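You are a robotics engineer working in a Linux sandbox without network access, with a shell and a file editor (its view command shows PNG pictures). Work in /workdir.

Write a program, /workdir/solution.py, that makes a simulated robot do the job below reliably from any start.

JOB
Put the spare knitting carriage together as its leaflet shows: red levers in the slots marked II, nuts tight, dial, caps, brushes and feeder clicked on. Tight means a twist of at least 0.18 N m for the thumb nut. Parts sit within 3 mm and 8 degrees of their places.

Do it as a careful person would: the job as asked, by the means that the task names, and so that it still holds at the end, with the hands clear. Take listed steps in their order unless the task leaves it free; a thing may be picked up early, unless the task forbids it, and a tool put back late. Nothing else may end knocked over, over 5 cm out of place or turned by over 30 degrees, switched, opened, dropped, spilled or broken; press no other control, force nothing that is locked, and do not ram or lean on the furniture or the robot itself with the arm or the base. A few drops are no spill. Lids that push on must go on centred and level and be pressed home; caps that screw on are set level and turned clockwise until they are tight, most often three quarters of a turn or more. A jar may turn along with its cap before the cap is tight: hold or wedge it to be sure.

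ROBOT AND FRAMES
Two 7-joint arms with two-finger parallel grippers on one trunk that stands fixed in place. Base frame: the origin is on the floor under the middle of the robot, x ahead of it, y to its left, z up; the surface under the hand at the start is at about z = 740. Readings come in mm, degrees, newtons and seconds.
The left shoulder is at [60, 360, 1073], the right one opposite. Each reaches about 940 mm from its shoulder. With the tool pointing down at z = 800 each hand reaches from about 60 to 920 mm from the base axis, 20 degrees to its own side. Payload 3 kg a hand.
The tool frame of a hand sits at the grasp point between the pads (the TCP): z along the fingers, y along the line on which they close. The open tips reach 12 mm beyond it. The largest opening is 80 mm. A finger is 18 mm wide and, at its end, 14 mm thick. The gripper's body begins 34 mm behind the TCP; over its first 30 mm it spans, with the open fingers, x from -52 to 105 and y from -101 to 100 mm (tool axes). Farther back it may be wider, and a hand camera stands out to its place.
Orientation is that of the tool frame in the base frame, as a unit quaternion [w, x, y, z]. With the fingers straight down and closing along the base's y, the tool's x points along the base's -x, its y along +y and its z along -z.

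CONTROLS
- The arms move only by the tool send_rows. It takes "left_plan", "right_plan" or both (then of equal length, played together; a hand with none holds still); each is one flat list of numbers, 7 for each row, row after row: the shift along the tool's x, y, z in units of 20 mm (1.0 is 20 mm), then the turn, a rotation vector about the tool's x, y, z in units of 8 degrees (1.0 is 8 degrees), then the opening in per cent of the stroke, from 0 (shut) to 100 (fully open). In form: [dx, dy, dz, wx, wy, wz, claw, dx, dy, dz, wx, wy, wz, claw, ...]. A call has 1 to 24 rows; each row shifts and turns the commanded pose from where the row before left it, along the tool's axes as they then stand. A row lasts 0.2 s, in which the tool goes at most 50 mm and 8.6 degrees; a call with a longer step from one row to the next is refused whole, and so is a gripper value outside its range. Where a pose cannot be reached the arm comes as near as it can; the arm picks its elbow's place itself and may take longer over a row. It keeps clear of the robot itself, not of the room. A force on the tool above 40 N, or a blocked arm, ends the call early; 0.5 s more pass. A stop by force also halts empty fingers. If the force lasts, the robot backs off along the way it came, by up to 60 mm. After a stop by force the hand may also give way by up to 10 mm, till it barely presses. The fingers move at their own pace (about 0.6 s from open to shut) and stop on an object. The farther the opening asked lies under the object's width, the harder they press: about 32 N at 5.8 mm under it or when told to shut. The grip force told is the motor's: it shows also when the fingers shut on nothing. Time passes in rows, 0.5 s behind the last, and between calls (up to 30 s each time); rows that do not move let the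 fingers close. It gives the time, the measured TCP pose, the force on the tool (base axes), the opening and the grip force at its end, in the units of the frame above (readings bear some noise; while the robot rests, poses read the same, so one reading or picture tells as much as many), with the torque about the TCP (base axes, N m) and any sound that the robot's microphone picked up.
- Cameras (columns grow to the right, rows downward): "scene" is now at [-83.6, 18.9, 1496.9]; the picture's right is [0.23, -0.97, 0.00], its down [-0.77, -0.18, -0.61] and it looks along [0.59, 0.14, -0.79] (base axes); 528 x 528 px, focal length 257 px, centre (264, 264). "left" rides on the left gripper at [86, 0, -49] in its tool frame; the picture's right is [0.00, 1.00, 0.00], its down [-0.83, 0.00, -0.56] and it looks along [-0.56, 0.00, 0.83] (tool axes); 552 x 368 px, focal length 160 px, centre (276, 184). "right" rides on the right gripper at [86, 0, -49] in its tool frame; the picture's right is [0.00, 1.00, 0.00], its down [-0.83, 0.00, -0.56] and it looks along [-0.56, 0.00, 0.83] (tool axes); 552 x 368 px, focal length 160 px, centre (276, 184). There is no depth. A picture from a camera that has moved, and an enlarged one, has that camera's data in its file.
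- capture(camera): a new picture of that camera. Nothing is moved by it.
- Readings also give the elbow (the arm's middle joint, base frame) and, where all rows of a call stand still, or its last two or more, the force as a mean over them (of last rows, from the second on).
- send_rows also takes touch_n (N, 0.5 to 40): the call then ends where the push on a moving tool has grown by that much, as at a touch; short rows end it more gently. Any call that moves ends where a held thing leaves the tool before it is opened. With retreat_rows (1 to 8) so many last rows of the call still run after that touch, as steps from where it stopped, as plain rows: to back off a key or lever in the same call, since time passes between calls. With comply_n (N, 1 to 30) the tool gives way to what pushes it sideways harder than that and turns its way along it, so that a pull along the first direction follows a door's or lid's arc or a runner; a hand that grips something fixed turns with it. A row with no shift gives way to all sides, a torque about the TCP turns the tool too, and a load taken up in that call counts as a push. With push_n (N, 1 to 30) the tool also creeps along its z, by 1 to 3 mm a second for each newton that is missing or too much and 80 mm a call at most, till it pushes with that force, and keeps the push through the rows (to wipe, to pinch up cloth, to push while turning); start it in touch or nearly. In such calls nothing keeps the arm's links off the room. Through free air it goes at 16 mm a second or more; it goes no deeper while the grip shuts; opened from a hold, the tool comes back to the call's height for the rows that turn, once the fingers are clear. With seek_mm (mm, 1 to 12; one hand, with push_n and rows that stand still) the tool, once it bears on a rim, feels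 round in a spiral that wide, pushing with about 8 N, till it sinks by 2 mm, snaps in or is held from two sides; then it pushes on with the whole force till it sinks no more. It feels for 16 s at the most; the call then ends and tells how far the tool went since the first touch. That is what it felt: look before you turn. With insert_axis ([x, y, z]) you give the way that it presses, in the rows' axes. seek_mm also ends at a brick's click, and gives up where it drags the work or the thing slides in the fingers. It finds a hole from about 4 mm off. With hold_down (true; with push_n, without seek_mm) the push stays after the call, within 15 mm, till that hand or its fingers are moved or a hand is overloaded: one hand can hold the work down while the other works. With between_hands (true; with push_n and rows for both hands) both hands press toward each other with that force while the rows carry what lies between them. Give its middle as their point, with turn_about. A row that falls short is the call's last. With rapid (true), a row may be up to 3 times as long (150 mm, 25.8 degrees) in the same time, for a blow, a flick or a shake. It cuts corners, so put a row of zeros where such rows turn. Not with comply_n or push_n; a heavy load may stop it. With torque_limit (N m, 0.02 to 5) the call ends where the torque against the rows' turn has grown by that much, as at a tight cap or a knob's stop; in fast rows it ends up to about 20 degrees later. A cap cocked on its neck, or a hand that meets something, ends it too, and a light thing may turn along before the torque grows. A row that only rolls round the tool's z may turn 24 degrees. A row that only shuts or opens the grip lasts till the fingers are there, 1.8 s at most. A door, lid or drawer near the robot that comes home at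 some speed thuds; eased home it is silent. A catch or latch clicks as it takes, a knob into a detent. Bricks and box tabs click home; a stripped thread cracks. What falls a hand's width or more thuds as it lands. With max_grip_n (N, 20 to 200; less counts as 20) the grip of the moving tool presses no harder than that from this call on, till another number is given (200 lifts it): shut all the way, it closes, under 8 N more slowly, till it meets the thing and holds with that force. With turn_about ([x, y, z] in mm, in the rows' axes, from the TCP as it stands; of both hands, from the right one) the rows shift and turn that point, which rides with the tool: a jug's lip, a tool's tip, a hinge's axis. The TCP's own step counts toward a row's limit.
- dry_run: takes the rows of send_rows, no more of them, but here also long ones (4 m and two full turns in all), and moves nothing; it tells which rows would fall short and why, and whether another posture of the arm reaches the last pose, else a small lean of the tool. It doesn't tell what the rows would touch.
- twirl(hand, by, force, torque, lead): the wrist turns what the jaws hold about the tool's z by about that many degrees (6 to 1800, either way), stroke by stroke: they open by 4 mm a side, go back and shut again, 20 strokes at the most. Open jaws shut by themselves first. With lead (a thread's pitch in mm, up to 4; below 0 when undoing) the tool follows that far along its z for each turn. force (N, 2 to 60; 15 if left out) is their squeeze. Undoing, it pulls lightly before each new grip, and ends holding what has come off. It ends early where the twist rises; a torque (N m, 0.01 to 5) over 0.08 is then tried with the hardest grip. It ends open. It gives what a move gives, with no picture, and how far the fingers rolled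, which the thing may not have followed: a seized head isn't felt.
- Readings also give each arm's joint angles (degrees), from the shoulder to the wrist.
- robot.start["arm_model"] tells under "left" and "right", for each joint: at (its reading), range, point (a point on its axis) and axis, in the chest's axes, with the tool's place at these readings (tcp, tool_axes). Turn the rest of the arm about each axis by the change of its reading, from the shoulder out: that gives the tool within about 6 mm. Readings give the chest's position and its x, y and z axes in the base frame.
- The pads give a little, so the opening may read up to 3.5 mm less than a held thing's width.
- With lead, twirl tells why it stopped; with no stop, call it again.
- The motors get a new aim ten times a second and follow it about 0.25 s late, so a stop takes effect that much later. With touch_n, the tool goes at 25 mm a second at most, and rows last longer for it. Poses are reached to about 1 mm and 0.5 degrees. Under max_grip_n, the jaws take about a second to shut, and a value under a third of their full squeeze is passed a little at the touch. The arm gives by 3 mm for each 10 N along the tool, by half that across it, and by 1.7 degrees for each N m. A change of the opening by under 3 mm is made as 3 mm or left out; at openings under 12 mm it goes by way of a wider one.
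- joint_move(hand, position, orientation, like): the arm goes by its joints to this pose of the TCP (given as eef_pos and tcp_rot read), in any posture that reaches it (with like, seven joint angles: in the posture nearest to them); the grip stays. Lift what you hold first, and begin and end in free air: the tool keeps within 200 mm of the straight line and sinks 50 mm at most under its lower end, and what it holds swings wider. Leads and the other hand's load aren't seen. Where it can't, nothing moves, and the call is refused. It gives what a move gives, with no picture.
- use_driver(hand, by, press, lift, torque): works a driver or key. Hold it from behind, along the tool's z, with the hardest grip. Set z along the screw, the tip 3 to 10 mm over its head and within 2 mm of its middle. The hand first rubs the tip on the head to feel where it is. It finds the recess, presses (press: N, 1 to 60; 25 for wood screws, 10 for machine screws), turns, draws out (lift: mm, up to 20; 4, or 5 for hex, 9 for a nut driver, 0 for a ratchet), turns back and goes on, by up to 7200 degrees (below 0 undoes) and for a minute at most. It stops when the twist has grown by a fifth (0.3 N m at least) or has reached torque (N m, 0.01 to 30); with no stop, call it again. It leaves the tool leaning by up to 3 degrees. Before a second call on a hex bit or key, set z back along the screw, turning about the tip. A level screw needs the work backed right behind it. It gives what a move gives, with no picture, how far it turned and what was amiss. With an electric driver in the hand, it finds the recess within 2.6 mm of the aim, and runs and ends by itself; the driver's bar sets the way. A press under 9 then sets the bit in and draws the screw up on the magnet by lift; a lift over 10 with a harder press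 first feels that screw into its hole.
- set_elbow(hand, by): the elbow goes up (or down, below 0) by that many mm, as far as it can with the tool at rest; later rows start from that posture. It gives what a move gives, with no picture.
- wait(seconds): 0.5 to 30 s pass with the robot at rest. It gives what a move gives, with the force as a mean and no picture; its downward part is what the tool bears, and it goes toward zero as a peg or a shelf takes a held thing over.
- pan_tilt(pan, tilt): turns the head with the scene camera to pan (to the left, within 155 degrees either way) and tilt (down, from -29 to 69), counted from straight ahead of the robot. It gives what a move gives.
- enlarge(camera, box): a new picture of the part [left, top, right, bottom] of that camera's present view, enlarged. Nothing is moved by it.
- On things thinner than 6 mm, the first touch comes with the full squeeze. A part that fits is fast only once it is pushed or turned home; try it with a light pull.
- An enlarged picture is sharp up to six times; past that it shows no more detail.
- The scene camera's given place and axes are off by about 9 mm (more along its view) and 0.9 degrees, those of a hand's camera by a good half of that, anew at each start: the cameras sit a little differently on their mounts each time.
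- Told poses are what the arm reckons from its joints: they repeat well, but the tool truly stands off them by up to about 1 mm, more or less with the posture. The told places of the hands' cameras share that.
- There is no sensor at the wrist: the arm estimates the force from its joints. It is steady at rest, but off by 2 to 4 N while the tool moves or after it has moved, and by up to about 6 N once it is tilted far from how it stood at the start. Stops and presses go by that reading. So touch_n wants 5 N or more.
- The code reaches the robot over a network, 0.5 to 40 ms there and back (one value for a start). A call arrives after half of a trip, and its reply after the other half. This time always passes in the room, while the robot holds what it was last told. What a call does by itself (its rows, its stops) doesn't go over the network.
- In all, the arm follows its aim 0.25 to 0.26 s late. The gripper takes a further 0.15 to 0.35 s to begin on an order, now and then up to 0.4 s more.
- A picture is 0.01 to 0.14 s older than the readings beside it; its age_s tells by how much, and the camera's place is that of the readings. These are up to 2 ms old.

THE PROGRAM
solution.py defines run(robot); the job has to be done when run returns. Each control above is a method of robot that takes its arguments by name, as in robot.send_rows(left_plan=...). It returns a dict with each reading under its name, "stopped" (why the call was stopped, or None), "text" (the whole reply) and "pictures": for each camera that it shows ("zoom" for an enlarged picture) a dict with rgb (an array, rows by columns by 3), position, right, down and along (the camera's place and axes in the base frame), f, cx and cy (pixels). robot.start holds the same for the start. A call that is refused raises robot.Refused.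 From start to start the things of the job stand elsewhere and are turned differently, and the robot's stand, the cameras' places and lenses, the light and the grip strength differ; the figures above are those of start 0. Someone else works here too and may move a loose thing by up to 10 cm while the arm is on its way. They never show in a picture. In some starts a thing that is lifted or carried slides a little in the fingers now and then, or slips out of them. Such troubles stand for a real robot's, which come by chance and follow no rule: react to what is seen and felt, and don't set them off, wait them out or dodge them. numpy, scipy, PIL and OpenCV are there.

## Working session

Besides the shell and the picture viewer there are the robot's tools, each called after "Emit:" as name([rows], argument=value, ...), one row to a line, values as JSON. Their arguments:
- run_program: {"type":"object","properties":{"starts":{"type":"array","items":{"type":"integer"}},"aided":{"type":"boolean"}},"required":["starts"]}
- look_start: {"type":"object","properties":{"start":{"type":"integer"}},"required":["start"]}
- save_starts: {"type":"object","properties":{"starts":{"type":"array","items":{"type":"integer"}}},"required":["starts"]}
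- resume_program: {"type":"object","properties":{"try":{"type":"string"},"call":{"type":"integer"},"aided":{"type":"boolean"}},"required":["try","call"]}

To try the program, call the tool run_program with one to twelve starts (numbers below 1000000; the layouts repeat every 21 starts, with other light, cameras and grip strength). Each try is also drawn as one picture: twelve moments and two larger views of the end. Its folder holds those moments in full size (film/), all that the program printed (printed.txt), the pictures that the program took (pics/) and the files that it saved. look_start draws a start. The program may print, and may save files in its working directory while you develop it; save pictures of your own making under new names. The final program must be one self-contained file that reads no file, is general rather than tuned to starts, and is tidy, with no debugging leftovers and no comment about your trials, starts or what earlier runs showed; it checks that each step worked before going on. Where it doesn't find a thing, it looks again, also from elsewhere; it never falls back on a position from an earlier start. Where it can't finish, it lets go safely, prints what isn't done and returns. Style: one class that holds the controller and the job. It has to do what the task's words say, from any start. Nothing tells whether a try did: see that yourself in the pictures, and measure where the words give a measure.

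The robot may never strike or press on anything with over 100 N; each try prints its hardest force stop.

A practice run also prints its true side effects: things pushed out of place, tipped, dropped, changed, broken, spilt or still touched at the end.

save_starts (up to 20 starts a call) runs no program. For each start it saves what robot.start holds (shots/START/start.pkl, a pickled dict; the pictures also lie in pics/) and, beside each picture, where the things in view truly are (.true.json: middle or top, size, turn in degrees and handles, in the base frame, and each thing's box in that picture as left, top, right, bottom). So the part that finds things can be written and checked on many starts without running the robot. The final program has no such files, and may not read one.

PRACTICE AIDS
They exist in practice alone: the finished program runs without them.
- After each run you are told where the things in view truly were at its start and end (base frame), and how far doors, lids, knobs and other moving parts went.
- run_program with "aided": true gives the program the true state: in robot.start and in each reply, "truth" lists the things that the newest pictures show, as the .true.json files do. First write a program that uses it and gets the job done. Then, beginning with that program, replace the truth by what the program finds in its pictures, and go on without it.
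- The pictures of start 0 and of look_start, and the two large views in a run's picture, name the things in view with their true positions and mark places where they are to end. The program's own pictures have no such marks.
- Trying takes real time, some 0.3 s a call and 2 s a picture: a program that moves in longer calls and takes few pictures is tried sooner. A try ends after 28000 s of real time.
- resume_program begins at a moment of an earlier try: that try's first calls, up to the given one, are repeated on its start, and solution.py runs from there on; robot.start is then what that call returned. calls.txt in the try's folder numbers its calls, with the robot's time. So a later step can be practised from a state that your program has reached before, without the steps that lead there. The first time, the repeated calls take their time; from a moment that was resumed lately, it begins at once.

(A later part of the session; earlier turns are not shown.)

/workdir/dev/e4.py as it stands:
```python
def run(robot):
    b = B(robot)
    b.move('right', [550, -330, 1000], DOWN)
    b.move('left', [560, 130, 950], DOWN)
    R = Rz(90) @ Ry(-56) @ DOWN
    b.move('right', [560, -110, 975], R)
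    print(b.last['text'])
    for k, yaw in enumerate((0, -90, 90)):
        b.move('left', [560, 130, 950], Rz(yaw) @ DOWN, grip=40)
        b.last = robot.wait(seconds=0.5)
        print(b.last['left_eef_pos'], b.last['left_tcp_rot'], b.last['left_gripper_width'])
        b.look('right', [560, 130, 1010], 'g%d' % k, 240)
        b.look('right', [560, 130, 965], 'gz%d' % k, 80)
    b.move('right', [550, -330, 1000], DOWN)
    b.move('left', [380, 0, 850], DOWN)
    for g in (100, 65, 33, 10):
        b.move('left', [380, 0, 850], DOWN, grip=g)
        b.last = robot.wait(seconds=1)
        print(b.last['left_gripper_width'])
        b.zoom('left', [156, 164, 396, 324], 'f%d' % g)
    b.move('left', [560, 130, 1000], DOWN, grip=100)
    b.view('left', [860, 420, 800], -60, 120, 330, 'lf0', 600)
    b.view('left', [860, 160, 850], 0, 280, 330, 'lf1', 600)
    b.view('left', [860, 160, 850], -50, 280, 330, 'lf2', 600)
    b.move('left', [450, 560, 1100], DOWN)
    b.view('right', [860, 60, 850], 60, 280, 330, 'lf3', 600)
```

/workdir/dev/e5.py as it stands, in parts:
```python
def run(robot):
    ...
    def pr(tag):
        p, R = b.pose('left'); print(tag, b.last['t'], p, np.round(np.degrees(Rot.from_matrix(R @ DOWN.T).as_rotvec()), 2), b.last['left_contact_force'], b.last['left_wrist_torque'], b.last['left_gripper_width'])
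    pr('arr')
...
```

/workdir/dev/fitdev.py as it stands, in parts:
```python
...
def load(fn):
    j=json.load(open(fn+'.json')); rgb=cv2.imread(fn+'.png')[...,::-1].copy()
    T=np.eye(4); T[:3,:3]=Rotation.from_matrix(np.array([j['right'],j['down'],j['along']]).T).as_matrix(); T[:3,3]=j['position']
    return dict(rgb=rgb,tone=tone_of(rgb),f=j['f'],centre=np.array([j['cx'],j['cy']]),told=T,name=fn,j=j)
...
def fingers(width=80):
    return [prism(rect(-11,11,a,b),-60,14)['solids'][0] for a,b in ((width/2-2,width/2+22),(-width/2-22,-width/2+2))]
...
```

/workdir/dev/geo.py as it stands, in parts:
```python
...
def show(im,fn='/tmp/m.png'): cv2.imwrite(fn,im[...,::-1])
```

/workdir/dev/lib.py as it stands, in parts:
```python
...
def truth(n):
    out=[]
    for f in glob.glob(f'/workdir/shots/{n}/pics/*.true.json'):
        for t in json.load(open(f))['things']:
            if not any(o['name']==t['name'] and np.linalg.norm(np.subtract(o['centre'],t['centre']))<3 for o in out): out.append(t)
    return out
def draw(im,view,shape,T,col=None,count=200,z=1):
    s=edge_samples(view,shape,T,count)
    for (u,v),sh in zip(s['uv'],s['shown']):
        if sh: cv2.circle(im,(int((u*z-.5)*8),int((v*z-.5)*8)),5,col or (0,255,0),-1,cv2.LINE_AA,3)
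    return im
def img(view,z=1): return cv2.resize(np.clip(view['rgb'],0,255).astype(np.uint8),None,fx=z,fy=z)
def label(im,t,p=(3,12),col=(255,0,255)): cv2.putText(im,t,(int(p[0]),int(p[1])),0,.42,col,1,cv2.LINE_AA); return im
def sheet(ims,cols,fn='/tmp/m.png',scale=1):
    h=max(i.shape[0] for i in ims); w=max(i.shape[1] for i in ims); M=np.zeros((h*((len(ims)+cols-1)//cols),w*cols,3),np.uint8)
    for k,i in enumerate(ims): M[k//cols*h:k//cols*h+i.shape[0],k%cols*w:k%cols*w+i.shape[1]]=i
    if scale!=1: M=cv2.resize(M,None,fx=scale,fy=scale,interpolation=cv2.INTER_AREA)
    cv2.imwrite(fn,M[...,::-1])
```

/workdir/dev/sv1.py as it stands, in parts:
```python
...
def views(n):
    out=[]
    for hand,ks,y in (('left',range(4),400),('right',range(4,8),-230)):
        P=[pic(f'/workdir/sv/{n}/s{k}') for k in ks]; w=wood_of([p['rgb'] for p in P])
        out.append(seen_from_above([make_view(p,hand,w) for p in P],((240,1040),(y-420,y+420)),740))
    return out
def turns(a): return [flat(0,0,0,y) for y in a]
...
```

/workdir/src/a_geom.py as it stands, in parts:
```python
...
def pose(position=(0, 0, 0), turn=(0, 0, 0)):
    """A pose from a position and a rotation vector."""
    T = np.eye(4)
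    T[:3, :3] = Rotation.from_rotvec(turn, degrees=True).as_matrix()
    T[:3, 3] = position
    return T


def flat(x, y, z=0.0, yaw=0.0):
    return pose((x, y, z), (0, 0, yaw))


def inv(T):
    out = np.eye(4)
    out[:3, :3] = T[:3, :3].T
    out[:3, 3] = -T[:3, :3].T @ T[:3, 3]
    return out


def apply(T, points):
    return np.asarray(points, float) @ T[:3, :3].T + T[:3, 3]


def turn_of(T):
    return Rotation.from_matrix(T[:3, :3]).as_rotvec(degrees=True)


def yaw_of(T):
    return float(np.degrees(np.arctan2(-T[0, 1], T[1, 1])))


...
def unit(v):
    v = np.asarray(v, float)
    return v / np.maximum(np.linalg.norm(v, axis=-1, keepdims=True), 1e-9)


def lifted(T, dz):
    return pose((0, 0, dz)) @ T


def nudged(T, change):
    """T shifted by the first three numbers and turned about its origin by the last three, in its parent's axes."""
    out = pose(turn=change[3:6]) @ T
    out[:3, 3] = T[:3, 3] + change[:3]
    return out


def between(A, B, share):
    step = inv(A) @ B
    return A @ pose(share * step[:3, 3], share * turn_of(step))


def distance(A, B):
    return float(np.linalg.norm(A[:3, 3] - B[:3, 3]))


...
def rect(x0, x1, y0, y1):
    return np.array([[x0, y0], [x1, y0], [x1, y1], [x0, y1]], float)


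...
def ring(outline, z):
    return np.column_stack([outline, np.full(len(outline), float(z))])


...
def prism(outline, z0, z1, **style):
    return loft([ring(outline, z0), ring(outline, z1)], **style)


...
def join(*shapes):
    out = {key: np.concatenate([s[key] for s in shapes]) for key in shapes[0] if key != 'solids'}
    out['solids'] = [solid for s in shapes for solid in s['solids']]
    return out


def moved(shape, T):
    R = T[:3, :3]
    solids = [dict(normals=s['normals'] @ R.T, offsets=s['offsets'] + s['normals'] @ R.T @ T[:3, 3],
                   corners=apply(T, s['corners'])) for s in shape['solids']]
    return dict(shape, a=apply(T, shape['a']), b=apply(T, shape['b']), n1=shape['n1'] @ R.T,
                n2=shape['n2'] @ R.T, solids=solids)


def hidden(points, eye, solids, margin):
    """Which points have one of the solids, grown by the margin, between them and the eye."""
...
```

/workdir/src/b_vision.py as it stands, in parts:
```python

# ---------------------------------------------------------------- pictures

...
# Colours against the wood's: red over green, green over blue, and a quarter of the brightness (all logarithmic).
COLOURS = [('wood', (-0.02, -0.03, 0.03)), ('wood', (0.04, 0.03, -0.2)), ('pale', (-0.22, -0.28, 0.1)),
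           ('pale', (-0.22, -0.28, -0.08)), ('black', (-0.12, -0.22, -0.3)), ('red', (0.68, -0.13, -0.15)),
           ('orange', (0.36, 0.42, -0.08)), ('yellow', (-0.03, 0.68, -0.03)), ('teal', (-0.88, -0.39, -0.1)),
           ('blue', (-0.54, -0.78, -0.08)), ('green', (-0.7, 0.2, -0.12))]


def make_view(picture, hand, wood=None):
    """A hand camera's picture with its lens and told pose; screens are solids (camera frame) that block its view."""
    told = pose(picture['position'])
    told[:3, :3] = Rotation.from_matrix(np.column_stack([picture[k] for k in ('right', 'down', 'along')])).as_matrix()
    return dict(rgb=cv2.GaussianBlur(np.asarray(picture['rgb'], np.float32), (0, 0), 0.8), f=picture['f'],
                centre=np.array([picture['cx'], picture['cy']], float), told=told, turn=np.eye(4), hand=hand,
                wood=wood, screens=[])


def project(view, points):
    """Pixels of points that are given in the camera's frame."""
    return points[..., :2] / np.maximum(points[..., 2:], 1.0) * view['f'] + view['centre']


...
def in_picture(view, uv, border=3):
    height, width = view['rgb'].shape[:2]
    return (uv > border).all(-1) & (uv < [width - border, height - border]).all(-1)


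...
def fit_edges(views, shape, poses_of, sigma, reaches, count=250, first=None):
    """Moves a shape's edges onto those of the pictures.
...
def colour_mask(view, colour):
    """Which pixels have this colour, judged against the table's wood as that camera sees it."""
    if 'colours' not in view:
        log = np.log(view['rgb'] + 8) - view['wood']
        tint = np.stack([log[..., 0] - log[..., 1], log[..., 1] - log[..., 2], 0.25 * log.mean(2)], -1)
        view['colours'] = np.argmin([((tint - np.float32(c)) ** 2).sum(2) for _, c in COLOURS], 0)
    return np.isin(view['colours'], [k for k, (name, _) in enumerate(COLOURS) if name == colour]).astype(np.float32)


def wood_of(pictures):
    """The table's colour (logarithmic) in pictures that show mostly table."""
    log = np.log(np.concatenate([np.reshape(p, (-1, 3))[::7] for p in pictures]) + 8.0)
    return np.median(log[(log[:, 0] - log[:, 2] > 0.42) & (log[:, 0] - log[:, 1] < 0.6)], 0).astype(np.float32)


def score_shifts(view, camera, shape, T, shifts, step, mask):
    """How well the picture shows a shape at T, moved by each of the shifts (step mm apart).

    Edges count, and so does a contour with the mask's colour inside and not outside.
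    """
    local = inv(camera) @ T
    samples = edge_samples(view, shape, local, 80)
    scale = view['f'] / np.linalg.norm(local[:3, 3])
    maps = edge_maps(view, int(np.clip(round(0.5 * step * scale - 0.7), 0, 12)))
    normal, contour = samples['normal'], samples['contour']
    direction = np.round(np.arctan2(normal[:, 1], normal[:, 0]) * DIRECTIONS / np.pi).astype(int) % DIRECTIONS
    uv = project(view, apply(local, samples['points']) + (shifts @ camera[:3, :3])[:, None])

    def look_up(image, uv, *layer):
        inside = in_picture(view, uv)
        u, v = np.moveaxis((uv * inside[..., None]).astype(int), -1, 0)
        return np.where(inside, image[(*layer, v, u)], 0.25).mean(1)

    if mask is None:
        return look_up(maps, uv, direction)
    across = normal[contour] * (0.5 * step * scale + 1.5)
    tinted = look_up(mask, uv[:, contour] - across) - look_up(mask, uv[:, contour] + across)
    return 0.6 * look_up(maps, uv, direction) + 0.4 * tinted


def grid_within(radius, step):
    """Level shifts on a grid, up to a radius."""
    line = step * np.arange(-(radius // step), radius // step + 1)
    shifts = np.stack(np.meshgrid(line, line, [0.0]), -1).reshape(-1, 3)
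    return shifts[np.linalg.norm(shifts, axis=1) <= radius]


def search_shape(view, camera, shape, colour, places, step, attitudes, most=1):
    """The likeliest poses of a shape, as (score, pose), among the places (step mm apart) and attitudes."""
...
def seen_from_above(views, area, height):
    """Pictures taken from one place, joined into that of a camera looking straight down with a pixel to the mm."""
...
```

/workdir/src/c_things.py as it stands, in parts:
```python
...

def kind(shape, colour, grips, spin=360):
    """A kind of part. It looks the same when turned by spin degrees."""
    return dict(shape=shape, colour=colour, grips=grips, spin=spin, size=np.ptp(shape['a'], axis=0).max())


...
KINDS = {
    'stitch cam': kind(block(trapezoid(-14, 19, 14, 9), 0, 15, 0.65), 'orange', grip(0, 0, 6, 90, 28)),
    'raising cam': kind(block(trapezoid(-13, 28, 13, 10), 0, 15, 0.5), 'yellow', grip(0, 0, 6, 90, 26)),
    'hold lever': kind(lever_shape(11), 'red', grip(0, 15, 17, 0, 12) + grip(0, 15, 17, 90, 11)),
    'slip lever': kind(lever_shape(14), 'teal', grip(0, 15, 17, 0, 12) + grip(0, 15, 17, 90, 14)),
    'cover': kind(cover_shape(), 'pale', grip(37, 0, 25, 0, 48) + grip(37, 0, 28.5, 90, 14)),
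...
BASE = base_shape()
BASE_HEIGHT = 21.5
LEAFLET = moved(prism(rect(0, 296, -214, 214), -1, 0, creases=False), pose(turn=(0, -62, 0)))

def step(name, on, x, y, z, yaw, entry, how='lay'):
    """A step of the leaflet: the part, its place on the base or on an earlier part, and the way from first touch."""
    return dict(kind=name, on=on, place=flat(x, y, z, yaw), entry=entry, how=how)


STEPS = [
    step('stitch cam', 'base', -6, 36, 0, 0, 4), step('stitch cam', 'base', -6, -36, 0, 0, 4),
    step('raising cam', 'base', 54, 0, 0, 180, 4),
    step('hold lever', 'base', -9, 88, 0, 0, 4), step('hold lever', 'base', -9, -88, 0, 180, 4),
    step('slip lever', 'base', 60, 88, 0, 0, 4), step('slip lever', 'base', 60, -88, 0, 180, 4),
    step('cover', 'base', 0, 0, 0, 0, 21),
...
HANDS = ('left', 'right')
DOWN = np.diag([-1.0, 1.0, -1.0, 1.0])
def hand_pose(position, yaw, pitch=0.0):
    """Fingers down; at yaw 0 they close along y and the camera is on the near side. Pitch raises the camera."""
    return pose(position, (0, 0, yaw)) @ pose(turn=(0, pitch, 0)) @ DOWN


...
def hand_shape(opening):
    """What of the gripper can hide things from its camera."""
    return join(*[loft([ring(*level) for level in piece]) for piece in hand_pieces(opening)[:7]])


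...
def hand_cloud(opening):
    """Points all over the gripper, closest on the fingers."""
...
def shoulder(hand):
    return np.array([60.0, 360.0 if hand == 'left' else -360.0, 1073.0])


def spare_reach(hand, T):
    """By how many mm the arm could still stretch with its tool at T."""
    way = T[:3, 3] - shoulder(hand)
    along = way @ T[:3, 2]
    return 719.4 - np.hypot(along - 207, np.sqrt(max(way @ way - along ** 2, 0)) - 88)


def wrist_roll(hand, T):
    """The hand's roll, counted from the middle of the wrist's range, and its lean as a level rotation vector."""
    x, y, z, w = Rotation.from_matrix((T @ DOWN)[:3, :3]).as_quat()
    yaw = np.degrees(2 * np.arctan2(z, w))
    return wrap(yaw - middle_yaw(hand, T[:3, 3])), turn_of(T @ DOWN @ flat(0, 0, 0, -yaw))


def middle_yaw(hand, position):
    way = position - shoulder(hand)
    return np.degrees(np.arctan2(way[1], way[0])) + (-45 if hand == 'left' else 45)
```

View /tmp/m.png

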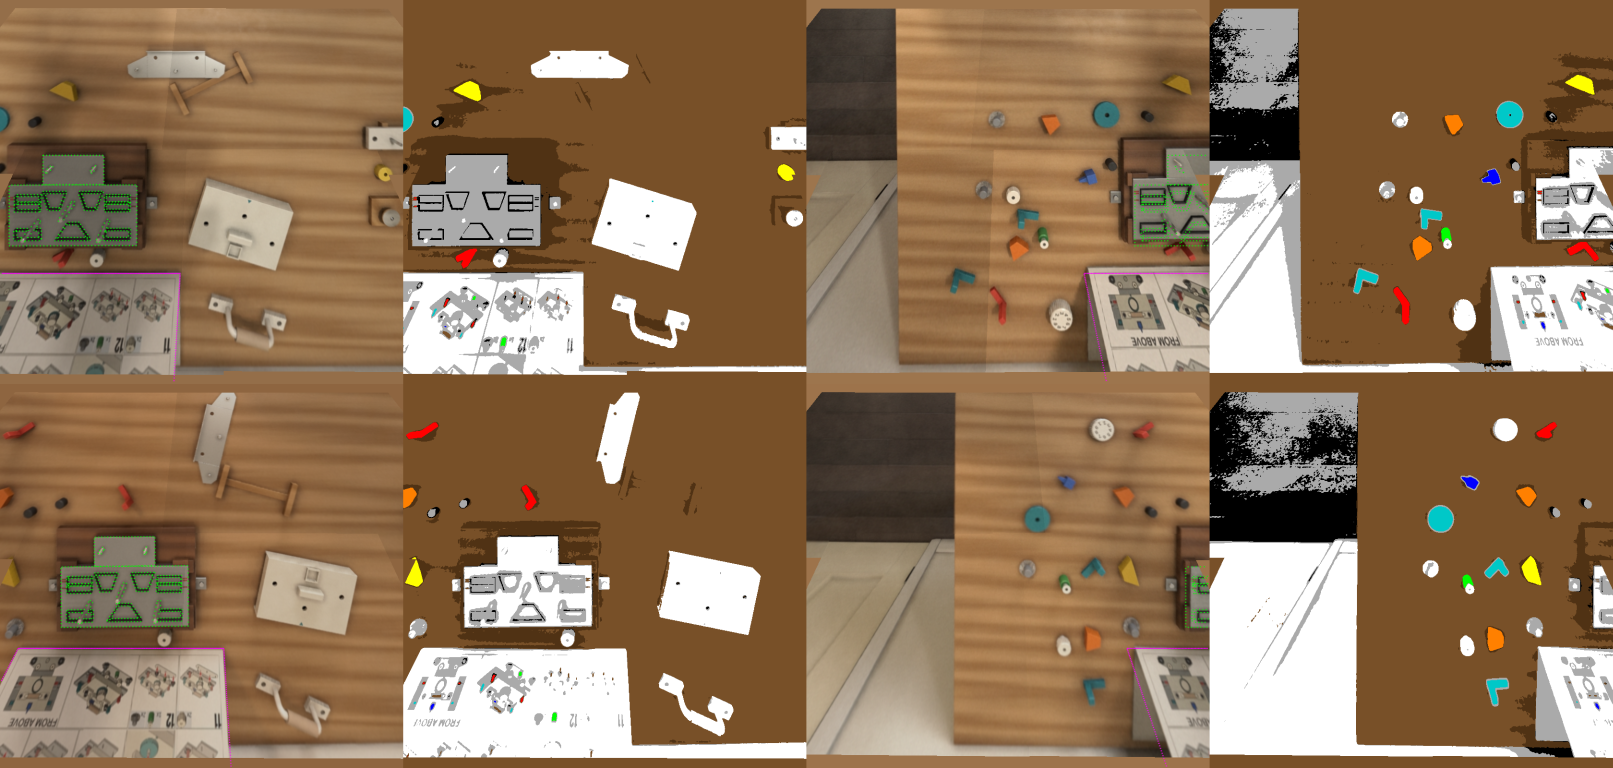

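```bash
cd /workdir && python3 - <<'EOF'
s=open('src/b_vision.py').read()
a=s.index("COLOURS = ["); b=s.index("\n\n\ndef make_view")
s=s[:a]+"""COLOURS = [('wood', (-0.02, -0.03, 0.03)), ('wood', (0.04, 0.03, -0.2)), ('pale', (-0.22, -0.28, 0.1)),
           ('pale', (-0.22, -0.28, -0.04)), ('pale or black', (-0.2, -0.28, -0.18)), ('black', (-0.1, -0.18, -0.33)),
           ('red', (0.68, -0.13, -0.15)), ('orange', (0.36, 0.42, -0.08)), ('yellow', (-0.03, 0.68, -0.03)),
           ('teal', (-0.88, -0.39, -0.1)), ('blue', (-0.54, -0.78, -0.08)), ('green', (-0.7, 0.2, -0.12))]"""+s[b:]
s=s.replace("if name == colour]","if colour in name]")
open('src/b_vision.py','w').write(s)
EOF
cat > dev/sv2.py <<'EOF'
from sv1 import *
from collections import Counter
NAMES={'raising cam':'raising cam','stitch cam':'stitch cam','loose hold lever':'hold lever','loose slip lever':'slip lever','dial ring':'ring','counter tripper':'tripper','numbered dial':'dial','thumb nut':'nut','handle cap':'cap','carriage cover':'cover','sinker plate':'sinker plate','loose carriage handle':'handle'}
def do(n):
    V=views(n); t0=time.time(); best=[]
    for v in V:
        cam=v['told']@v['turn']
        best+=[(s,T,v) for s,T in search_shape(v,cam,BASE,None,grid_within(330,4)+(650,150,761.5),4,turns(range(-12,13,3)))]
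    s,B,v=max(best,key=lambda b:b[0]); cam=v['told']@v['turn']
    x,q=fit_edges([v],BASE,lambda x:[inv(cam)@nudged(B,x)],[4,4,2,.5,.5,3],(4,2,1.5)); B=nudged(B,x)
    L=[]
    for v in V:
        cam=v['told']@v['turn']
        L+=[(s,T,v) for s,T in search_shape(v,cam,LEAFLET,'pale',grid_within(110,4)+apply(B,(170,0,-21.5)),4,turns(np.arange(-12,13,1.5)))]
    sl,TL,vl=max(L,key=lambda b:b[0])
    msg=f"{n} base {s:.2f} {B[:3,3]} {yaw_of(B):.1f} leaf {sl:.2f} {(inv(B)@TL)[:2,3]} {yaw_of(TL):.1f}"
    solids=moved(LEAFLET,TL)['solids']+moved(prism(rect(-105,95,-145,145),-25,0),B)['solids']
    want=Counter(s['kind'] for s in STEPS); C=[]
    for v in V:
        cam=v['told']@v['turn']
        for name,k in KINDS.items():
            big=k['size']>100; st=4 if big else 2.5
            P=grid_within(560,st)+(620,cam[1,3],740); P=P[(P[:,0]>240)&(P[:,0]<1000)]
            P=P[~hidden(P+(0,0,15),cam[:3,3],solids,2)]
            for s,T in search_shape(v,cam,k['shape'],k['colour'],P,st,turns(np.arange(0,k['spin'],6 if big else 15)),want[name]+2):
                x,q=fit_edges([v],k['shape'],lambda x:[inv(cam)@nudged(T,x)],[4,4,2,2,2,8],(4,2,1.5),120); T=nudged(T,x)
                s2=score_shifts(v,cam,k['shape'],T,np.zeros((1,3)),2,colour_mask(v,k['colour']))[0]
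                C.append((s2,s,q[0],name,T,v))
    C.sort(key=lambda c:-c[0]); got=[]; left=Counter(want); rej=[]
    for c in C:
        mid=lambda c:apply(c[4],KINDS[c[3]]['shape']['a'].mean(0))
        if any(np.linalg.norm(mid(c)[:2]-mid(g)[:2])<25 for g in got): continue
        if left[c[3]]>0: got.append(c); left[c[3]]-=1
        else: rej.append(c)
    msg+=f" t {time.time()-t0:.0f} missing {dict(+left)} low "+' '.join(f"{c[3]}:{c[0]:.2f}/{c[2]:.2f}" for c in got[-3:])+' rej '+' '.join(f"{c[3]}:{c[0]:.2f}/{c[2]:.2f}@{c[4][0,3]:.0f},{c[4][1,3]:.0f}" for c in rej[:2])
    for t in truth(n):
        d=min([np.linalg.norm(apply(g[4],(KINDS[g[3]]['shape']['a'].max(0)+KINDS[g[3]]['shape']['a'].min(0))/2)[:2]-t['centre'][:2]) for g in got if g[3]==NAMES[t['name']]]+[999])
        if d>15: msg+=f"\n   WRONG {t['name']} {t['centre']} {d:.0f}"
    ims=[]
    for v in V:
        im=img(v); cam=v['told']@v['turn']
        for g in got:
            if g[5] is v: draw(im,v,KINDS[g[3]]['shape'],inv(cam)@g[4],count=40 if KINDS[g[3]]['size']<100 else 200); label(im,f"{g[3]} {g[0]:.2f}",project(v,apply(inv(cam),g[4][:3,3]))+(-20,-18))
        ims.append(im)
    sheet(ims[::-1],2,f'/tmp/sv{n}.png')
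    pickle.dump((B,TL,[(g[3],g[4]) for g in got]),open(f'/tmp/lay{n}.pkl','wb'))
    return msg
if __name__=='__main__':
    cv2.setNumThreads(1)
    from multiprocessing import Pool
    for m in Pool(2).imap(do,[int(a) for a in sys.argv[1:]]): print(m,flush=True)
EOF
cd dev && OMP_NUM_THREADS=1 python3 sv2.py $(seq 0 19)
```

```text
0 base 0.85 [637.6  137.89 763.14] -0.2 leaf 0.41 [166.01  -4.01] -0.0 t 75 missing {} low cover:0.63/0.69 feeder:0.63/0.92 handle:0.56/0.78 rej nut:0.48/0.34@763,459 brush:0.48/0.49@680,777
1 base 0.88 [637.93 249.05 761.21] -0.1 leaf 0.48 [134.05 -40.05] 3.0 t 82 missing {} low feeder:0.61/0.99 handle:0.61/0.70 cover:0.61/0.73 rej nut:0.52/0.45@796,533 nut:0.44/0.46@812,538
2 base 0.74 [690.42  97.34 758.56] 0.2 leaf 0.23 [113.83 -59.84] -0.0 t 66 missing {} low slip lever:0.61/0.81 handle:0.60/0.79 sinker plate:0.60/0.69 rej brush:0.51/0.45@733,793 brush:0.49/0.44@732,734
3 base 0.84 [649.95 143.22 760.45] 0.3 leaf 0.43 [142.1   16.17] 4.5 t 76 missing {} low feeder:0.62/0.94 cover:0.61/0.68 handle:0.59/0.82 rej brush:0.48/0.51@687,782 nut:0.38/0.55@650,299
   WRONG sinker plate [404.0, 445.0, 757.0] 15
4 base 0.85 [644.39 146.17 764.33] -0.1 leaf 0.43 [158.01  -4.03] -0.0 t 76 missing {} low brush:0.68/0.88 handle:0.64/0.81 feeder:0.62/0.98 rej brush:0.40/0.47@691,793 nut:0.40/0.36@658,299
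5 base 0.82 [638.81 147.66 758.26] 0.5 leaf 0.40 [161.97  -3.94] -0.0 t 79 missing {} low feeder:0.64/0.98 handle:0.61/0.76 sinker plate:0.59/0.73 rej brush:0.49/0.49@673,783 dial:0.39/0.45@658,768
6 base 0.85 [640.04 245.71 760.39] -0.3 leaf 0.46 [162.02  -4.04] -0.0 t 83 missing {} low cover:0.65/0.64 handle:0.63/0.86 feeder:0.62/0.96 rej brush:0.36/0.31@457,444 nut:0.36/0.36@409,284
7 base 0.80 [643.28 148.02 762.22] -0.3 leaf 0.49 [133.73  43.78] -0.0 t 72 missing {} low cover:0.64/0.78 handle:0.61/0.85 sinker plate:0.59/0.61 rej brush:0.47/0.40@695,796 sinker plate:0.44/0.42@564,-546
8 base 0.88 [640.81 152.58 763.57] -0.1 leaf 0.41 [170.03 -16.  ] -0.0 t 80 missing {} low slip lever:0.67/0.93 feeder:0.63/1.00 cover:0.60/0.83 rej nut:0.44/0.43@645,307 brush:0.44/0.44@687,797
9 base 0.85 [640.49 247.61 762.37] 0.3 leaf 0.50 [149.93 -15.91] -0.0 t 84 missing {} low feeder:0.63/0.96 cover:0.60/0.63 sinker plate:0.58/0.73 rej nut:0.36/0.38@643,401 sinker plate:0.34/0.40@557,-453
10 base 0.79 [640.92  51.74 767.68] -0.0 leaf 0.32 [149.95  67.98] -3.0 t 74 missing {} low feeder:0.65/0.99 cover:0.63/0.74 sinker plate:0.63/0.66 rej brush:0.50/0.41@685,746 brush:0.48/0.45@685,687
11 base 0.77 [674.68 138.91 764.12] 0.1 leaf 0.38 [133.95 -31.93] -4.5 t 71 missing {} low sinker plate:0.66/0.85 handle:0.61/0.85 feeder:0.60/0.92 rej ring:0.93/0.91@456,144 cap:0.81/1.00@544,92
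   WRONG carriage cover [665.0, 463.0, 759.0] 18
   WRONG dial ring [458.0, 135.0, 744.0] 20
   WRONG loose carriage handle [819.0, 439.0, 766.0] 19
   WRONG sinker plate [459.0, 383.0, 747.0] 18
   WRONG handle cap [545.0, 83.0, 748.0] 20
12 base 0.77 [635.44 154.54 756.44] 0.2 leaf 0.43 [157.98  -3.95] -0.0 t 76 missing {} low feeder:0.61/0.96 cover:0.61/0.71 brush:0.58/0.78 rej nut:0.51/0.45@777,478 brush:0.45/0.44@682,797
13 base 0.75 [644.66 296.9  768.92] 0.1 leaf 0.52 [149.91 -39.95] 4.5 t 80 missing {} low sinker plate:0.62/0.85 raising cam:0.49/0.65 cover:0.45/0.51 rej hold lever:0.77/0.86@687,52 hold lever:0.53/0.68@665,36
   WRONG loose hold lever [687.0, 42.0, 756.0] 18
   WRONG handle cap [657.0, 120.0, 748.0] 16
Still running in the background as job /tmp/bash_jobs.1000/c270e832de17 (pid 2447).
```

```bash
cd /workdir; cat /tmp/bash_jobs.1000/c270e832de17/rc 2>/dev/null; tail -n +22 /tmp/bash_jobs.1000/c270e832de17/stdout; ls src dev
```

```text
0
   WRONG handle cap [657.0, 120.0, 748.0] 16
14 base 0.83 [629.56 190.98 765.57] 0.2 leaf 0.49 [142.04  12.08] 1.5 t 68 missing {} low cover:0.64/0.78 feeder:0.62/1.00 sinker plate:0.50/0.63 rej nut:0.48/0.32@814,485 slip lever:0.44/0.74@460,-8
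   WRONG raising cam [402.0, 194.0, 747.0] 15
   WRONG thumb nut [483.0, 83.0, 750.0] 15
15 base 0.87 [631.99 149.82 765.11] 0.1 leaf 0.42 [157.98  -7.97] -1.5 t 66 missing {} low cover:0.65/0.61 feeder:0.64/0.95 sinker plate:0.62/0.81 rej brush:0.43/0.47@682,801 nut:0.42/0.29@473,254
16 base 0.89 [645.42 243.24 762.68] -0.7 leaf 0.47 [157.46  47.86] -0.0 t 79 missing {} low cover:0.65/0.79 sinker plate:0.53/0.83 feeder:0.51/0.88 rej nut:0.37/0.51@654,396 brush:0.36/0.29@373,607
17 base 0.86 [636.04 255.2  758.59] 0.3 leaf 0.47 [162.04   8.04] 1.5 t 75 missing {} low handle:0.62/0.93 cover:0.59/0.73 sinker plate:0.58/0.70 rej nut:0.50/0.43@791,600 nut:0.38/0.50@637,408
   WRONG dial ring [628.0, 23.0, 744.0] 15
   WRONG numbered dial [733.0, 68.0, 748.0] 16
   WRONG handle cap [880.0, -139.0, 748.0] 19
   WRONG handle cap [856.0, -64.0, 748.0] 21
18 base 0.85 [643.65 143.59 757.77] -0.0 leaf 0.42 [158.  -4.] -0.0 t 72 missing {} low feeder:0.66/0.99 cover:0.62/0.89 handle:0.60/0.72 rej brush:0.47/0.45@690,786 nut:0.41/0.47@645,299
19 base 0.79 [690.2  145.6  758.59] -0.2 leaf 0.25 [113.99   3.83] -0.0 t 62 missing {} low cover:0.56/0.63 sinker plate:0.56/0.56 handle:0.54/0.73 rej brush:0.50/0.50@735,782 nut:0.45/0.50@379,216
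dev:
base.py
cal0.py
cal1.py
cal2.py
cal3.py
cal4.py
cal5.py
cal6.py
col1.py
e1.py
e2.py
e3.py
e4.py
e5.py
e6.py
far.py
fitdev.py
geo.py
lib.py
mont.py
mosaic.py
old_geom.py
sv1.py
sv2.py

src:
a_geom.py
b_vision.py
c_things.py
```

```bash
cd /workdir && python3 - <<'EOF'
s=open('src/b_vision.py').read()
a=s.index("    uv = project(view, apply(local, samples['points']) + (shifts"); b=s.index("def grid_within")
s=s[:a]+'''    seen, moves = apply(local, samples['points']), shifts @ camera[:3, :3]
    across = normal * (0.5 * step * scale + 1.5)

    def look_up(image, uv, *layer):
        inside = in_picture(view, uv)
        u, v = np.moveaxis((uv * inside[..., None]).astype(int), -1, 0)
        return np.where(inside, image[(*layer, v, u)], 0.25).mean(1)

    def tinted(moves, chosen):
        uv = project(view, seen[chosen] + moves[:, None])
        return look_up(mask, uv - across[chosen]) - look_up(mask, uv + across[chosen])

    if mask is None:
        return look_up(maps, project(view, seen + moves[:, None]), direction)
    contour, scores = np.flatnonzero(contour), np.zeros(len(shifts))
    likely = tinted(moves, contour[::max(1, len(contour) // 10)]) > (0.15 if len(shifts) > 30 else -2)
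    scores[likely] = (0.6 * look_up(maps, project(view, seen + moves[likely, None]), direction)
                      + 0.4 * tinted(moves[likely], contour))
    return scores


'''+s[b:]
open('src/b_vision.py','w').write(s)
EOF
cat > src/d_job.py <<'EOF'


# ---------------------------------------------------------------- the controller and the job

MAP_CORNER, MAP_SIZE = np.array([0.0, -900.0]), (1300, 1900)
OVERVIEW = {'left': (390, 400, 1170), 'right': (390, -230, 1170)}
PARKED = {'left': (420, 560, 1120), 'right': (420, -520, 1120)}


class Trouble(Exception):
    """A step did not go as it should."""


class Job:
    def __init__(self, robot):
        self.robot = robot
        self.now = robot.start
        self.claw = {hand: self.now[hand + '_gripper_width'] for hand in HANDS}
        self.lens, self.told_mount, self.mount, self.wood = {}, {}, {}, {}
        for hand in HANDS:
            view = make_view(robot.start['pictures'][hand], hand)
            self.lens[hand] = view
            self.told_mount[hand] = inv(self.tcp(hand)) @ view['told']
            self.mount[hand] = np.eye(4)
            self.wood[hand] = None
        self.table = 740.0
        self.base = self.leaflet = None
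        self.loose, self.fitted = [], []

    # ------------------------------------------------------------ moving

    def tcp(self, hand):
        w, x, y, z = self.now[hand + '_tcp_rot']
        return pose(self.now[hand + '_eef_pos'], Rotation.from_quat([x, y, z, w]).as_rotvec(degrees=True))

    def width(self, hand):
        return self.now[hand + '_gripper_width']

    def rows(self, hand, path, pace, turn=8.0):
        """Rows that take the tool through the poses, at most pace mm and turn degrees in each."""
        rows, at = [], self.tcp(hand)
        for goal in path:
            start, change = at, inv(at) @ goal
            count = int(max(distance(at, goal) / pace, np.linalg.norm(turn_of(change)) / turn)) + 1
            for k in range(1, count + 1):
                after = between(start, goal, k / count)
                change, at = inv(at) @ after, after
                rows.append([*change[:3, 3] / 20, *turn_of(change) / 8, self.claw[hand] / 0.8])
        return rows

    def still(self, hand, count):
        return [[0, 0, 0, 0, 0, 0, self.claw[hand] / 0.8]] * count

    def send(self, hand, rows, **options):
        """Plays the rows and tells why they were stopped, if they were."""
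        for k in range(0, len(rows), 24):
            self.now = self.robot.send_rows(**{hand + '_plan': np.ravel(rows[k:k + 24]).tolist()}, **options)
            if self.now['stopped']:
                break
        return self.now['stopped']

    def move(self, hand, path, pace=40.0, **options):
        return self.send(hand, self.rows(hand, path, pace) + self.still(hand, 1), **options)

    def set_claw(self, hand, opening):
        self.claw[hand] = float(np.clip(opening, 0, 80))
        self.send(hand, self.still(hand, 3))

    def heights(self, without=(), things=None):
        """Height maps of all that stands on the table: with a small and with a generous margin round things."""
        if things is None:
            things = [thing for thing in self.loose + self.fitted if not any(thing is other for other in without)]
        solids = [s for thing in things for s in moved(KINDS[thing['kind']]['shape'], thing['pose'])['solids']]
        solids += moved(BASE_BULK, self.base)['solids'] + moved(LEAFLET_BULK, self.leaflet)['solids']
        grid = np.full(MAP_SIZE, self.table, np.float32)
        for corners in sorted((solid['corners'] for solid in solids), key=lambda c: c[:, 2].max()):
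            outline = cv2.convexHull(np.round((corners[:, :2] - MAP_CORNER)[:, ::-1]).astype(np.int32))
            cv2.fillConvexPoly(grid, outline, float(corners[:, 2].max()))
        return [cv2.dilate(grid, cv2.getStructuringElement(cv2.MORPH_ELLIPSE, (size, size))) for size in (3, 15)]

    @staticmethod
    def headroom(grid, T, cloud):
        """How far the points, given in the frame T, could sink before one meets something."""
        points = apply(T, cloud)
        cells = np.clip(np.round(points[:, :2] - MAP_CORNER).astype(int), 0, np.subtract(MAP_SIZE, 1))
        return float((points[:, 2] - grid[cells[:, 0], cells[:, 1]]).min())

    def route(self, hand, goal, grid, cloud, bend):
        """Poses from here to the goal, bent toward the robot, each as high as the things below require."""
        start = self.tcp(hand)
        (roll0, lean0), (roll1, lean1) = wrist_roll(hand, start), wrist_roll(hand, goal)
        count = int(max(distance(start, goal) + 2 * bend, 3 * abs(roll1 - roll0),
                        3 * np.linalg.norm(lean1 - lean0)) / 10) + 2
        path = []
        for share in np.linspace(0, 1, count):
            position = start[:3, 3] + share * (goal[:3, 3] - start[:3, 3]) - (bend * np.sin(np.pi * share), 0, 0)
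            yaw = middle_yaw(hand, position) + roll0 + share * (roll1 - roll0)
            T = pose(position, lean0 + share * (lean1 - lean0)) @ flat(0, 0, 0, yaw) @ DOWN
            for _ in range(2):
                short = min(12, spare_reach(hand, start), spare_reach(hand, goal)) - spare_reach(hand, T)
                T[:2, 3] -= max(short, 0) * unit((position - shoulder(hand))[:2])
            path.append(T)
        needed = np.array([T[2, 3] + max(0, 10 - self.headroom(grid, T, cloud)) for T in path])
        apart = np.abs(np.subtract.outer(np.arange(count), np.arange(count)))
        needed = (needed - 8.0 * np.maximum(apart - 1, 0)).max(1)
        needed = np.minimum(np.maximum.accumulate(needed), np.maximum.accumulate(needed[::-1])[::-1])
        return [lifted(T, z - T[2, 3]) for T, z in zip(path, needed)]

    def travel(self, hand, goal, load=None):
        """Goes to a pose in free air, over whatever is in the way, with the load (a thing) in the fingers."""
        cloud = hand_cloud(round(max(self.width(hand), self.claw[hand])))
        if load:
            cloud = np.concatenate([cloud, apply(load['held'], KINDS[load['kind']]['cloud'])])
        grid = self.heights([load])[1]
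        routes = [self.route(hand, goal, grid, cloud, bend) for bend in (0, 60, 130)]
        path = min(routes, key=lambda path: max(T[2, 3] for T in path) + 0.6 * len(path))
        stride = 2 if load else 4
        stopped = self.move(hand, path[:-1:stride] + [path[-1], goal], 25 if load else 48)
        if stopped or distance(self.tcp(hand), goal) > 6:
            raise Trouble(f'the {hand} hand did not arrive ({stopped})')

    def use(self, hand):
        """Takes the other hand out of this one's way."""
        other = HANDS[hand == 'left']
        parked = hand_pose(PARKED[other], 0)
        if distance(self.tcp(other), parked) > 30:
            self.travel(other, parked)

    def fits(self, hand, T, opening, grids, room=1.0):
        """What speaks against having the hand at T, as a cost; infinite if it cannot be there."""
        reach, roll = spare_reach(hand, T), abs(wrist_roll(hand, T)[0])
        cloud = hand_cloud(round(opening))
        if reach < 1.5 or roll > 156 or self.headroom(grids[0], T, cloud) < room:
            return np.inf
        cramped = self.headroom(grids[1], T, cloud) < room
        return 8 * cramped + 0.3 * max(0, 25 - reach) + 0.02 * roll + 0.1 * max(0, roll - 130)

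    # ------------------------------------------------------------ looking

    def camera(self, view):
        return view['told'] @ self.mount[view['hand']] @ view['turn']

    def photograph(self, hand, points, margin=0.0):
        """A picture by this hand's camera, enlarged to the points (base frame) and a margin round them."""
        lens, eye = self.lens[hand], self.told_mount[hand] @ self.mount[hand]
        seen = apply(inv(self.tcp(hand) @ eye), points)
        uv, pad = project(lens, seen), margin * lens['f'] / np.maximum(seen[:, 2:], 30)
        full = np.array(lens['rgb'].shape[1::-1])
        low, high = np.clip((uv - pad).min(0), 0, full), np.clip((uv + pad).max(0), 0, full)
        half = full / 2 * np.clip(((high - low) / full).max(), 1 / 6, 1)
        middle = np.clip((low + high) / 2, half, full - half)
        box = np.round([*middle - half, *middle + half]).astype(int).tolist()
        view = make_view(self.robot.enlarge(camera=hand, box=box)['pictures']['zoom'], hand, self.wood[hand])
        view['screens'] = moved(hand_shape(round(self.width(hand))), inv(eye))['solids']
        view['tcp'] = self.tcp(hand)
        return view

    def overview(self, hand):
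        """The table below and ahead of a hand that is held high, as one picture from above."""
        y = self.tcp(hand)[1, 3]
        views = [self.photograph(hand, ring(rect(*xs, *ys), self.table))
                 for xs in ((260, 600), (550, 1000)) for ys in ((y - 360, y + 30), (y - 30, y + 360))]
        if self.wood[hand] is None:
            self.wood[hand] = views[0]['wood'] = wood_of([view['rgb'] for view in views])
        return seen_from_above(views, ((240, 1040), (round(y) - 420, round(y) + 420)), self.table)

    def find_carriage(self, views):
        """Finds the base, and the leaflet that stands behind it."""
        def best(shape, colour, places, yaws):
            return max(((score, T, view) for view in views for score, T in
                        search_shape(view, self.camera(view), shape, colour, places, 4, [flat(0, 0, 0, a) for a in yaws])),
                       key=lambda found: found[0], default=(0, None, None))

        score, self.base, view = best(BASE, None, grid_within(330, 4) + (650, 150, self.table + BASE_HEIGHT), range(-12, 13, 3))
        if score < 0.55:
            raise Trouble('the carriage base was not found')
        self.base = self.refine([view], BASE, self.base, (4, 4, 1, 0.1, 0.1, 3), (4, 2, 1.5))[0]
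        self.leaflet = best(LEAFLET, 'pale', grid_within(110, 4) + apply(self.base, (170, 0, -BASE_HEIGHT)),
                            yaw_of(self.base) + np.arange(-12, 13, 1.5))[1]
        if self.leaflet is None:
            self.leaflet = self.base @ flat(115, 0, -BASE_HEIGHT)

    def refine(self, views, shape, T, sigma, reaches, count=250):
        """A shape's pose, fitted to the pictures from a guess, and the share of its edges that they confirm."""
        cameras = [inv(self.camera(view)) for view in views]
        change, shares = fit_edges(views, shape, lambda x: [C @ nudged(T, x) for C in cameras], sigma, reaches, count)
        return nudged(T, change), float(np.mean(shares))

    def calibrate(self, hand):
        """Learns how a hand's camera sits on its mount, from views of the base; the left hand also places the base."""
        self.use(hand)
        grids, views, poses = self.heights(), [], []
        corners = apply(self.base, ring(rect(-94, 84, -126, 126), 0))
        facing = middle_yaw(hand, self.base[:3, 3]) + (45 if hand == 'left' else -45)
        side = -1 if hand == 'left' else 1
        for yaw, pitch in ((-60 * side, 10), (0, -15), (0, 15), (70 * side, 0), (130 * side, 15)):
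            attitude = hand_pose((0, 0, 0), facing + yaw, pitch)
            eye = attitude @ self.told_mount[hand]
            T = pose(self.base[:3, 3] - 210 * unit(eye[:3, 2] + (0, 0, -0.7)) - eye[:3, 3]) @ attitude
            T[:2, 3] -= max(0, 25 - spare_reach(hand, T)) * 1.1 * unit((T[:3, 3] - shoulder(hand))[:2])
            if self.fits(hand, T, 80, grids, 15) == np.inf or T[2, 3] < self.table + 110:
                continue
            self.travel(hand, T)
            view = self.photograph(hand, corners, 10)
            found = search_shape(view, self.camera(view), BASE, None, grid_within(36, 2) + self.base[:3, 3], 2,
                                 [flat(0, 0, 0, yaw_of(self.base) + a) for a in (-1.5, 0, 1.5)])
            if found:
                T, share = self.refine([view], BASE, found[0][1], (4, 4, 5, 1, 1, 1.5), (3, 2, 1.2, 0.8), 500)
                if share > 0.6:
                    views.append(view)
                    poses.append(inv(self.camera(view)) @ T)
        if len(views) < 2:
            raise Trouble(f'the {hand} camera did not get a good view of the base')

        def unknowns(x):
            return pose(x[:3], x[3:6]), nudged(flat(*self.base[:2, 3], self.table + BASE_HEIGHT, yaw_of(self.base)), x[6:])

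        def poses_of(x):
            mount, base = unknowns(x)
            return [inv(view['told'] @ mount) @ base for view in views]

        placed = (15, 15, 1.0, 0.05, 0.05, 2) if hand == 'left' else (0.6, 0.6, 0.5, 0.05, 0.05, 0.1)
        x, shares = fit_edges(views, BASE, poses_of, (6, 6, 6, 1, 1, 1, *placed), (1, 1, 0.8, 0.6), 500, poses)
        self.mount[hand], base = unknowns(x)
        if hand == 'left':
            self.base, self.table = base, base[2, 3] - BASE_HEIGHT

    def candidates(self, view, name, centre, radius, step, most):
        """Where a picture seems to show such a part on the table, within a radius, as (score, pose)."""
        part, camera = KINDS[name], self.camera(view)
        places = grid_within(radius, step) + (*centre[:2], self.table)
        bulk = moved(LEAFLET, self.leaflet)['solids'] + moved(BOARD, self.base)['solids']
        places = places[~hidden(places + (0, 0, 15), camera[:3, 3], bulk, 1)]
        yaws = np.arange(0, part['spin'], 15 if part['size'] < 100 else 6)
        found = []
        for _, T in search_shape(view, camera, part['shape'], part['colour'], places, step,
                                 [flat(0, 0, 0, yaw) for yaw in yaws], most):
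            lean = 3.0 if name == 'sinker plate' else 0.1
            T = self.refine([view], part['shape'], T, (4, 4, 0.5 + lean, lean, lean, 8), (step + 1, 2, 1.2), 120)[0]
            found.append((score_shifts(view, camera, part['shape'], T, np.zeros((1, 3)), 2,
                                       colour_mask(view, part['colour']))[0], T))
        return found

    def take_stock(self, views):
        """Lists the loose parts that pictures from above show."""
        wanted = collections.Counter(step['kind'] for step in STEPS[len(self.fitted):])
        found = [(score, dict(kind=name, pose=T)) for view in views for name in wanted for score, T in
                 self.candidates(view, name, (620, view['told'][1, 3]), 560, 3 if KINDS[name]['size'] < 100 else 5,
                                 wanted[name] + 1)]
        self.loose = []
        for score, thing in sorted(found, key=lambda f: -f[0]):
            if wanted[thing['kind']] and score > 0.35 and not any(overlap(thing, other) for other in self.loose):
                wanted[thing['kind']] -= 1
                self.loose.append(thing)

    def survey(self):
        views = []
        for hand in HANDS:
            self.move(hand, [hand_pose(OVERVIEW[hand], 0, -7)], 48)
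        for hand in HANDS:
            views.append(self.overview(hand))
        self.find_carriage(views)
        self.use('right')
        self.calibrate('left')
        self.calibrate('right')
        self.leaflet = self.find_leaflet(views)
        self.take_stock(views)
EOF
python3 - <<'EOF'
s=open('/workdir/src/d_job.py').read()
a=s.index("    def find_carriage"); b=s.index("    def refine")
s=s[:a]+'''    def find_fixture(self, views, shape, colour, places, yaws):
        """The best score and pose of a large thing in pictures from above."""
        found = [(score, T, view) for view in views for score, T in
                 search_shape(view, self.camera(view), shape, colour, places, 4, [flat(0, 0, 0, yaw) for yaw in yaws])]
        if not found:
            return 0.0, None
        score, T, view = max(found, key=lambda f: f[0])
        return score, self.refine([view], shape, T, (4, 4, 0.5, 0.05, 0.05, 2), (4, 2.5, 1.5))[0]

    def find_leaflet(self, views):
        places = grid_within(110, 4) + apply(self.base, (170, 0, -BASE_HEIGHT))
        T = self.find_fixture(views, LEAFLET, 'pale', places, yaw_of(self.base) + np.arange(-12, 13, 1.5))[1]
        self.leaflet = self.base @ flat(115, 0, -BASE_HEIGHT) if T is None else T

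'''+s[b:]
a=s.index("        self.find_carriage(views)")
s=s[:a]+'''        places = grid_within(330, 4) + (650, 150, self.table + BASE_HEIGHT)
        score, self.base = self.find_fixture(views, BASE, None, places, range(-12, 13, 3))
        if score < 0.55:
            raise Trouble('the carriage base was not found')
        self.find_leaflet(views)
        for hand in HANDS:
            self.calibrate(hand)
        self.find_leaflet(views)
        self.take_stock(views)
'''
open('/workdir/src/d_job.py','w').write(s)
s=open('/workdir/src/c_things.py').read()
s=s.replace("size=np.ptp(shape['a'], axis=0).max())","size=np.ptp(shape['a'], axis=0).max(),\n                middle=(shape['a'].min(0) + shape['a'].max(0)) / 2, cloud=points_on(shape))")
s=s.replace("def kind(shape","""def points_on(shape, gap=5.0):
    \"\"\"Points along all of a shape's edges.\"\"\"
    points = np.concatenate([np.linspace(a, b, int(np.linalg.norm(b - a) / gap) + 2) for a, b in zip(shape['a'], shape['b'])])
    return points[np.unique(np.round(points / 2), axis=0, return_index=True)[1]]


def kind(shape""")
s=s.replace("\n\n\ndef step(name","""
# What the hands keep clear of: the base on its board, and the leaflet with the box behind it and the wall.
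BOARD = prism(rect(-106, 96, -138, 138), -BASE_HEIGHT, -1)
BASE_BULK = join(BASE, BOARD, prism(rect(-22, 70, -114, 114), 0, 4), prism(rect(-48, 97, -139, 139), -BASE_HEIGHT, 0),
                 prism(rect(8, 40, -160, 160), -BASE_HEIGHT, -12))
LEAFLET_BULK = join(*[prism(rect(x, 200, -216, 216), 0, (x + 3) * np.tan(np.radians(62))) for x in range(-2, 140, 3)],
                    prism(rect(195, 400, -1000, 1000), 0, 900))


def overlap(one, other):
    \"\"\"Whether two things, as they were seen, would take up the same place.\"\"\"
    for a, b in ((one, other), (other, one)):
        points = apply(inv(a['pose']) @ b['pose'], KINDS[b['kind']]['cloud'])
        if cv2.intersectConvexConvex(cv2.convexHull(KINDS[a['kind']]['cloud'][:, :2].astype(np.float32)),
                                     cv2.convexHull(points[:, :2].astype(np.float32)))[0] > 60:
            return True
    return False


def step(name""")
s=s.replace('''    for a, b in ((one, other), (other, one)):
        points = apply(inv(a['pose']) @ b['pose'], KINDS[b['kind']]['cloud'])
        if cv2.intersectConvexConvex(cv2.convexHull(KINDS[a['kind']]['cloud'][:, :2].astype(np.float32)),
                                     cv2.convexHull(points[:, :2].astype(np.float32)))[0] > 60:
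            return True
    return False
''','''    return cv2.intersectConvexConvex(footprint(one), footprint(other))[0] > 60
''')
s=s.replace("def overlap(","""def footprint(thing):
    return cv2.convexHull(apply(thing['pose'], KINDS[thing['kind']]['cloud'])[:, :2].astype(np.float32))


def overlap(""")
open('/workdir/src/c_things.py','w').write(s)
s=open('/workdir/src/a_geom.py').read()
open('/workdir/src/a_geom.py','w').write('import collections\n'+s)
EOF
python3 - <<'EOF'
import sys; sys.path.insert(0,'/workdir/dev')
from fitdev import *
import geo
XL=np.load('/tmp/x1.npy'); print(XL)
v=load('/workdir/runs/005_start0/base0'); T=v['told']@pose(XL[:3],XL[3:6]); B=flat(*XL[6:10])
def on(u,w,z):
    d=T[:3,:3]@[(u/.9-v['centre'][0])/v['f'],(w/.9-v['centre'][1])/v['f'],1]; t=(B[2,3]+z-T[2,3])/d[2]; return apply(inv(B),T[:3,3]+t*d)
for n,u,w,z in (('tab',20,132,-20),('tab',25,168,-20),('tab',457,133,-20),('tab',450,168,-20),('screw',440,150,-16),('blk',10,33,0),('blk',80,33,0),('blk',462,37,0),('blk',82,260,0),('blk',395,260,0),('II',55,106,0),('II',57,114,0),('I',65,139,0),('II',418,108,0),('II',416,116,0),('I',409,140,0)): print(n,on(u,w,z))
EOF
```

```text
[  4.46   4.78   1.6    0.2    0.63   0.33 639.83 149.36 759.41  -0.03]
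tab [   2.3  -161.37  -20.  ]
tab [  25.32 -167.52  -20.  ]
tab [  2.19 162.32 -20.  ]
tab [ 24.93 166.09 -20.  ]
screw [ 12.81 151.28 -16.  ]
blk [ -45.17 -133.93    0.  ]
blk [-45.36 -93.04   0.  ]
blk [-44.7  133.78   0.  ]
blk [  91.98 -135.36    0.  ]
blk [ 92.57 133.23   0.  ]
II [ -11.47 -120.12    0.  ]
II [  -7.31 -120.34    0.  ]
I [   6.39 -119.87    0.  ]
II [-11.12 118.53   0.  ]
II [ -6.89 118.6    0.  ]
I [  6.49 118.11   0.  ]
```

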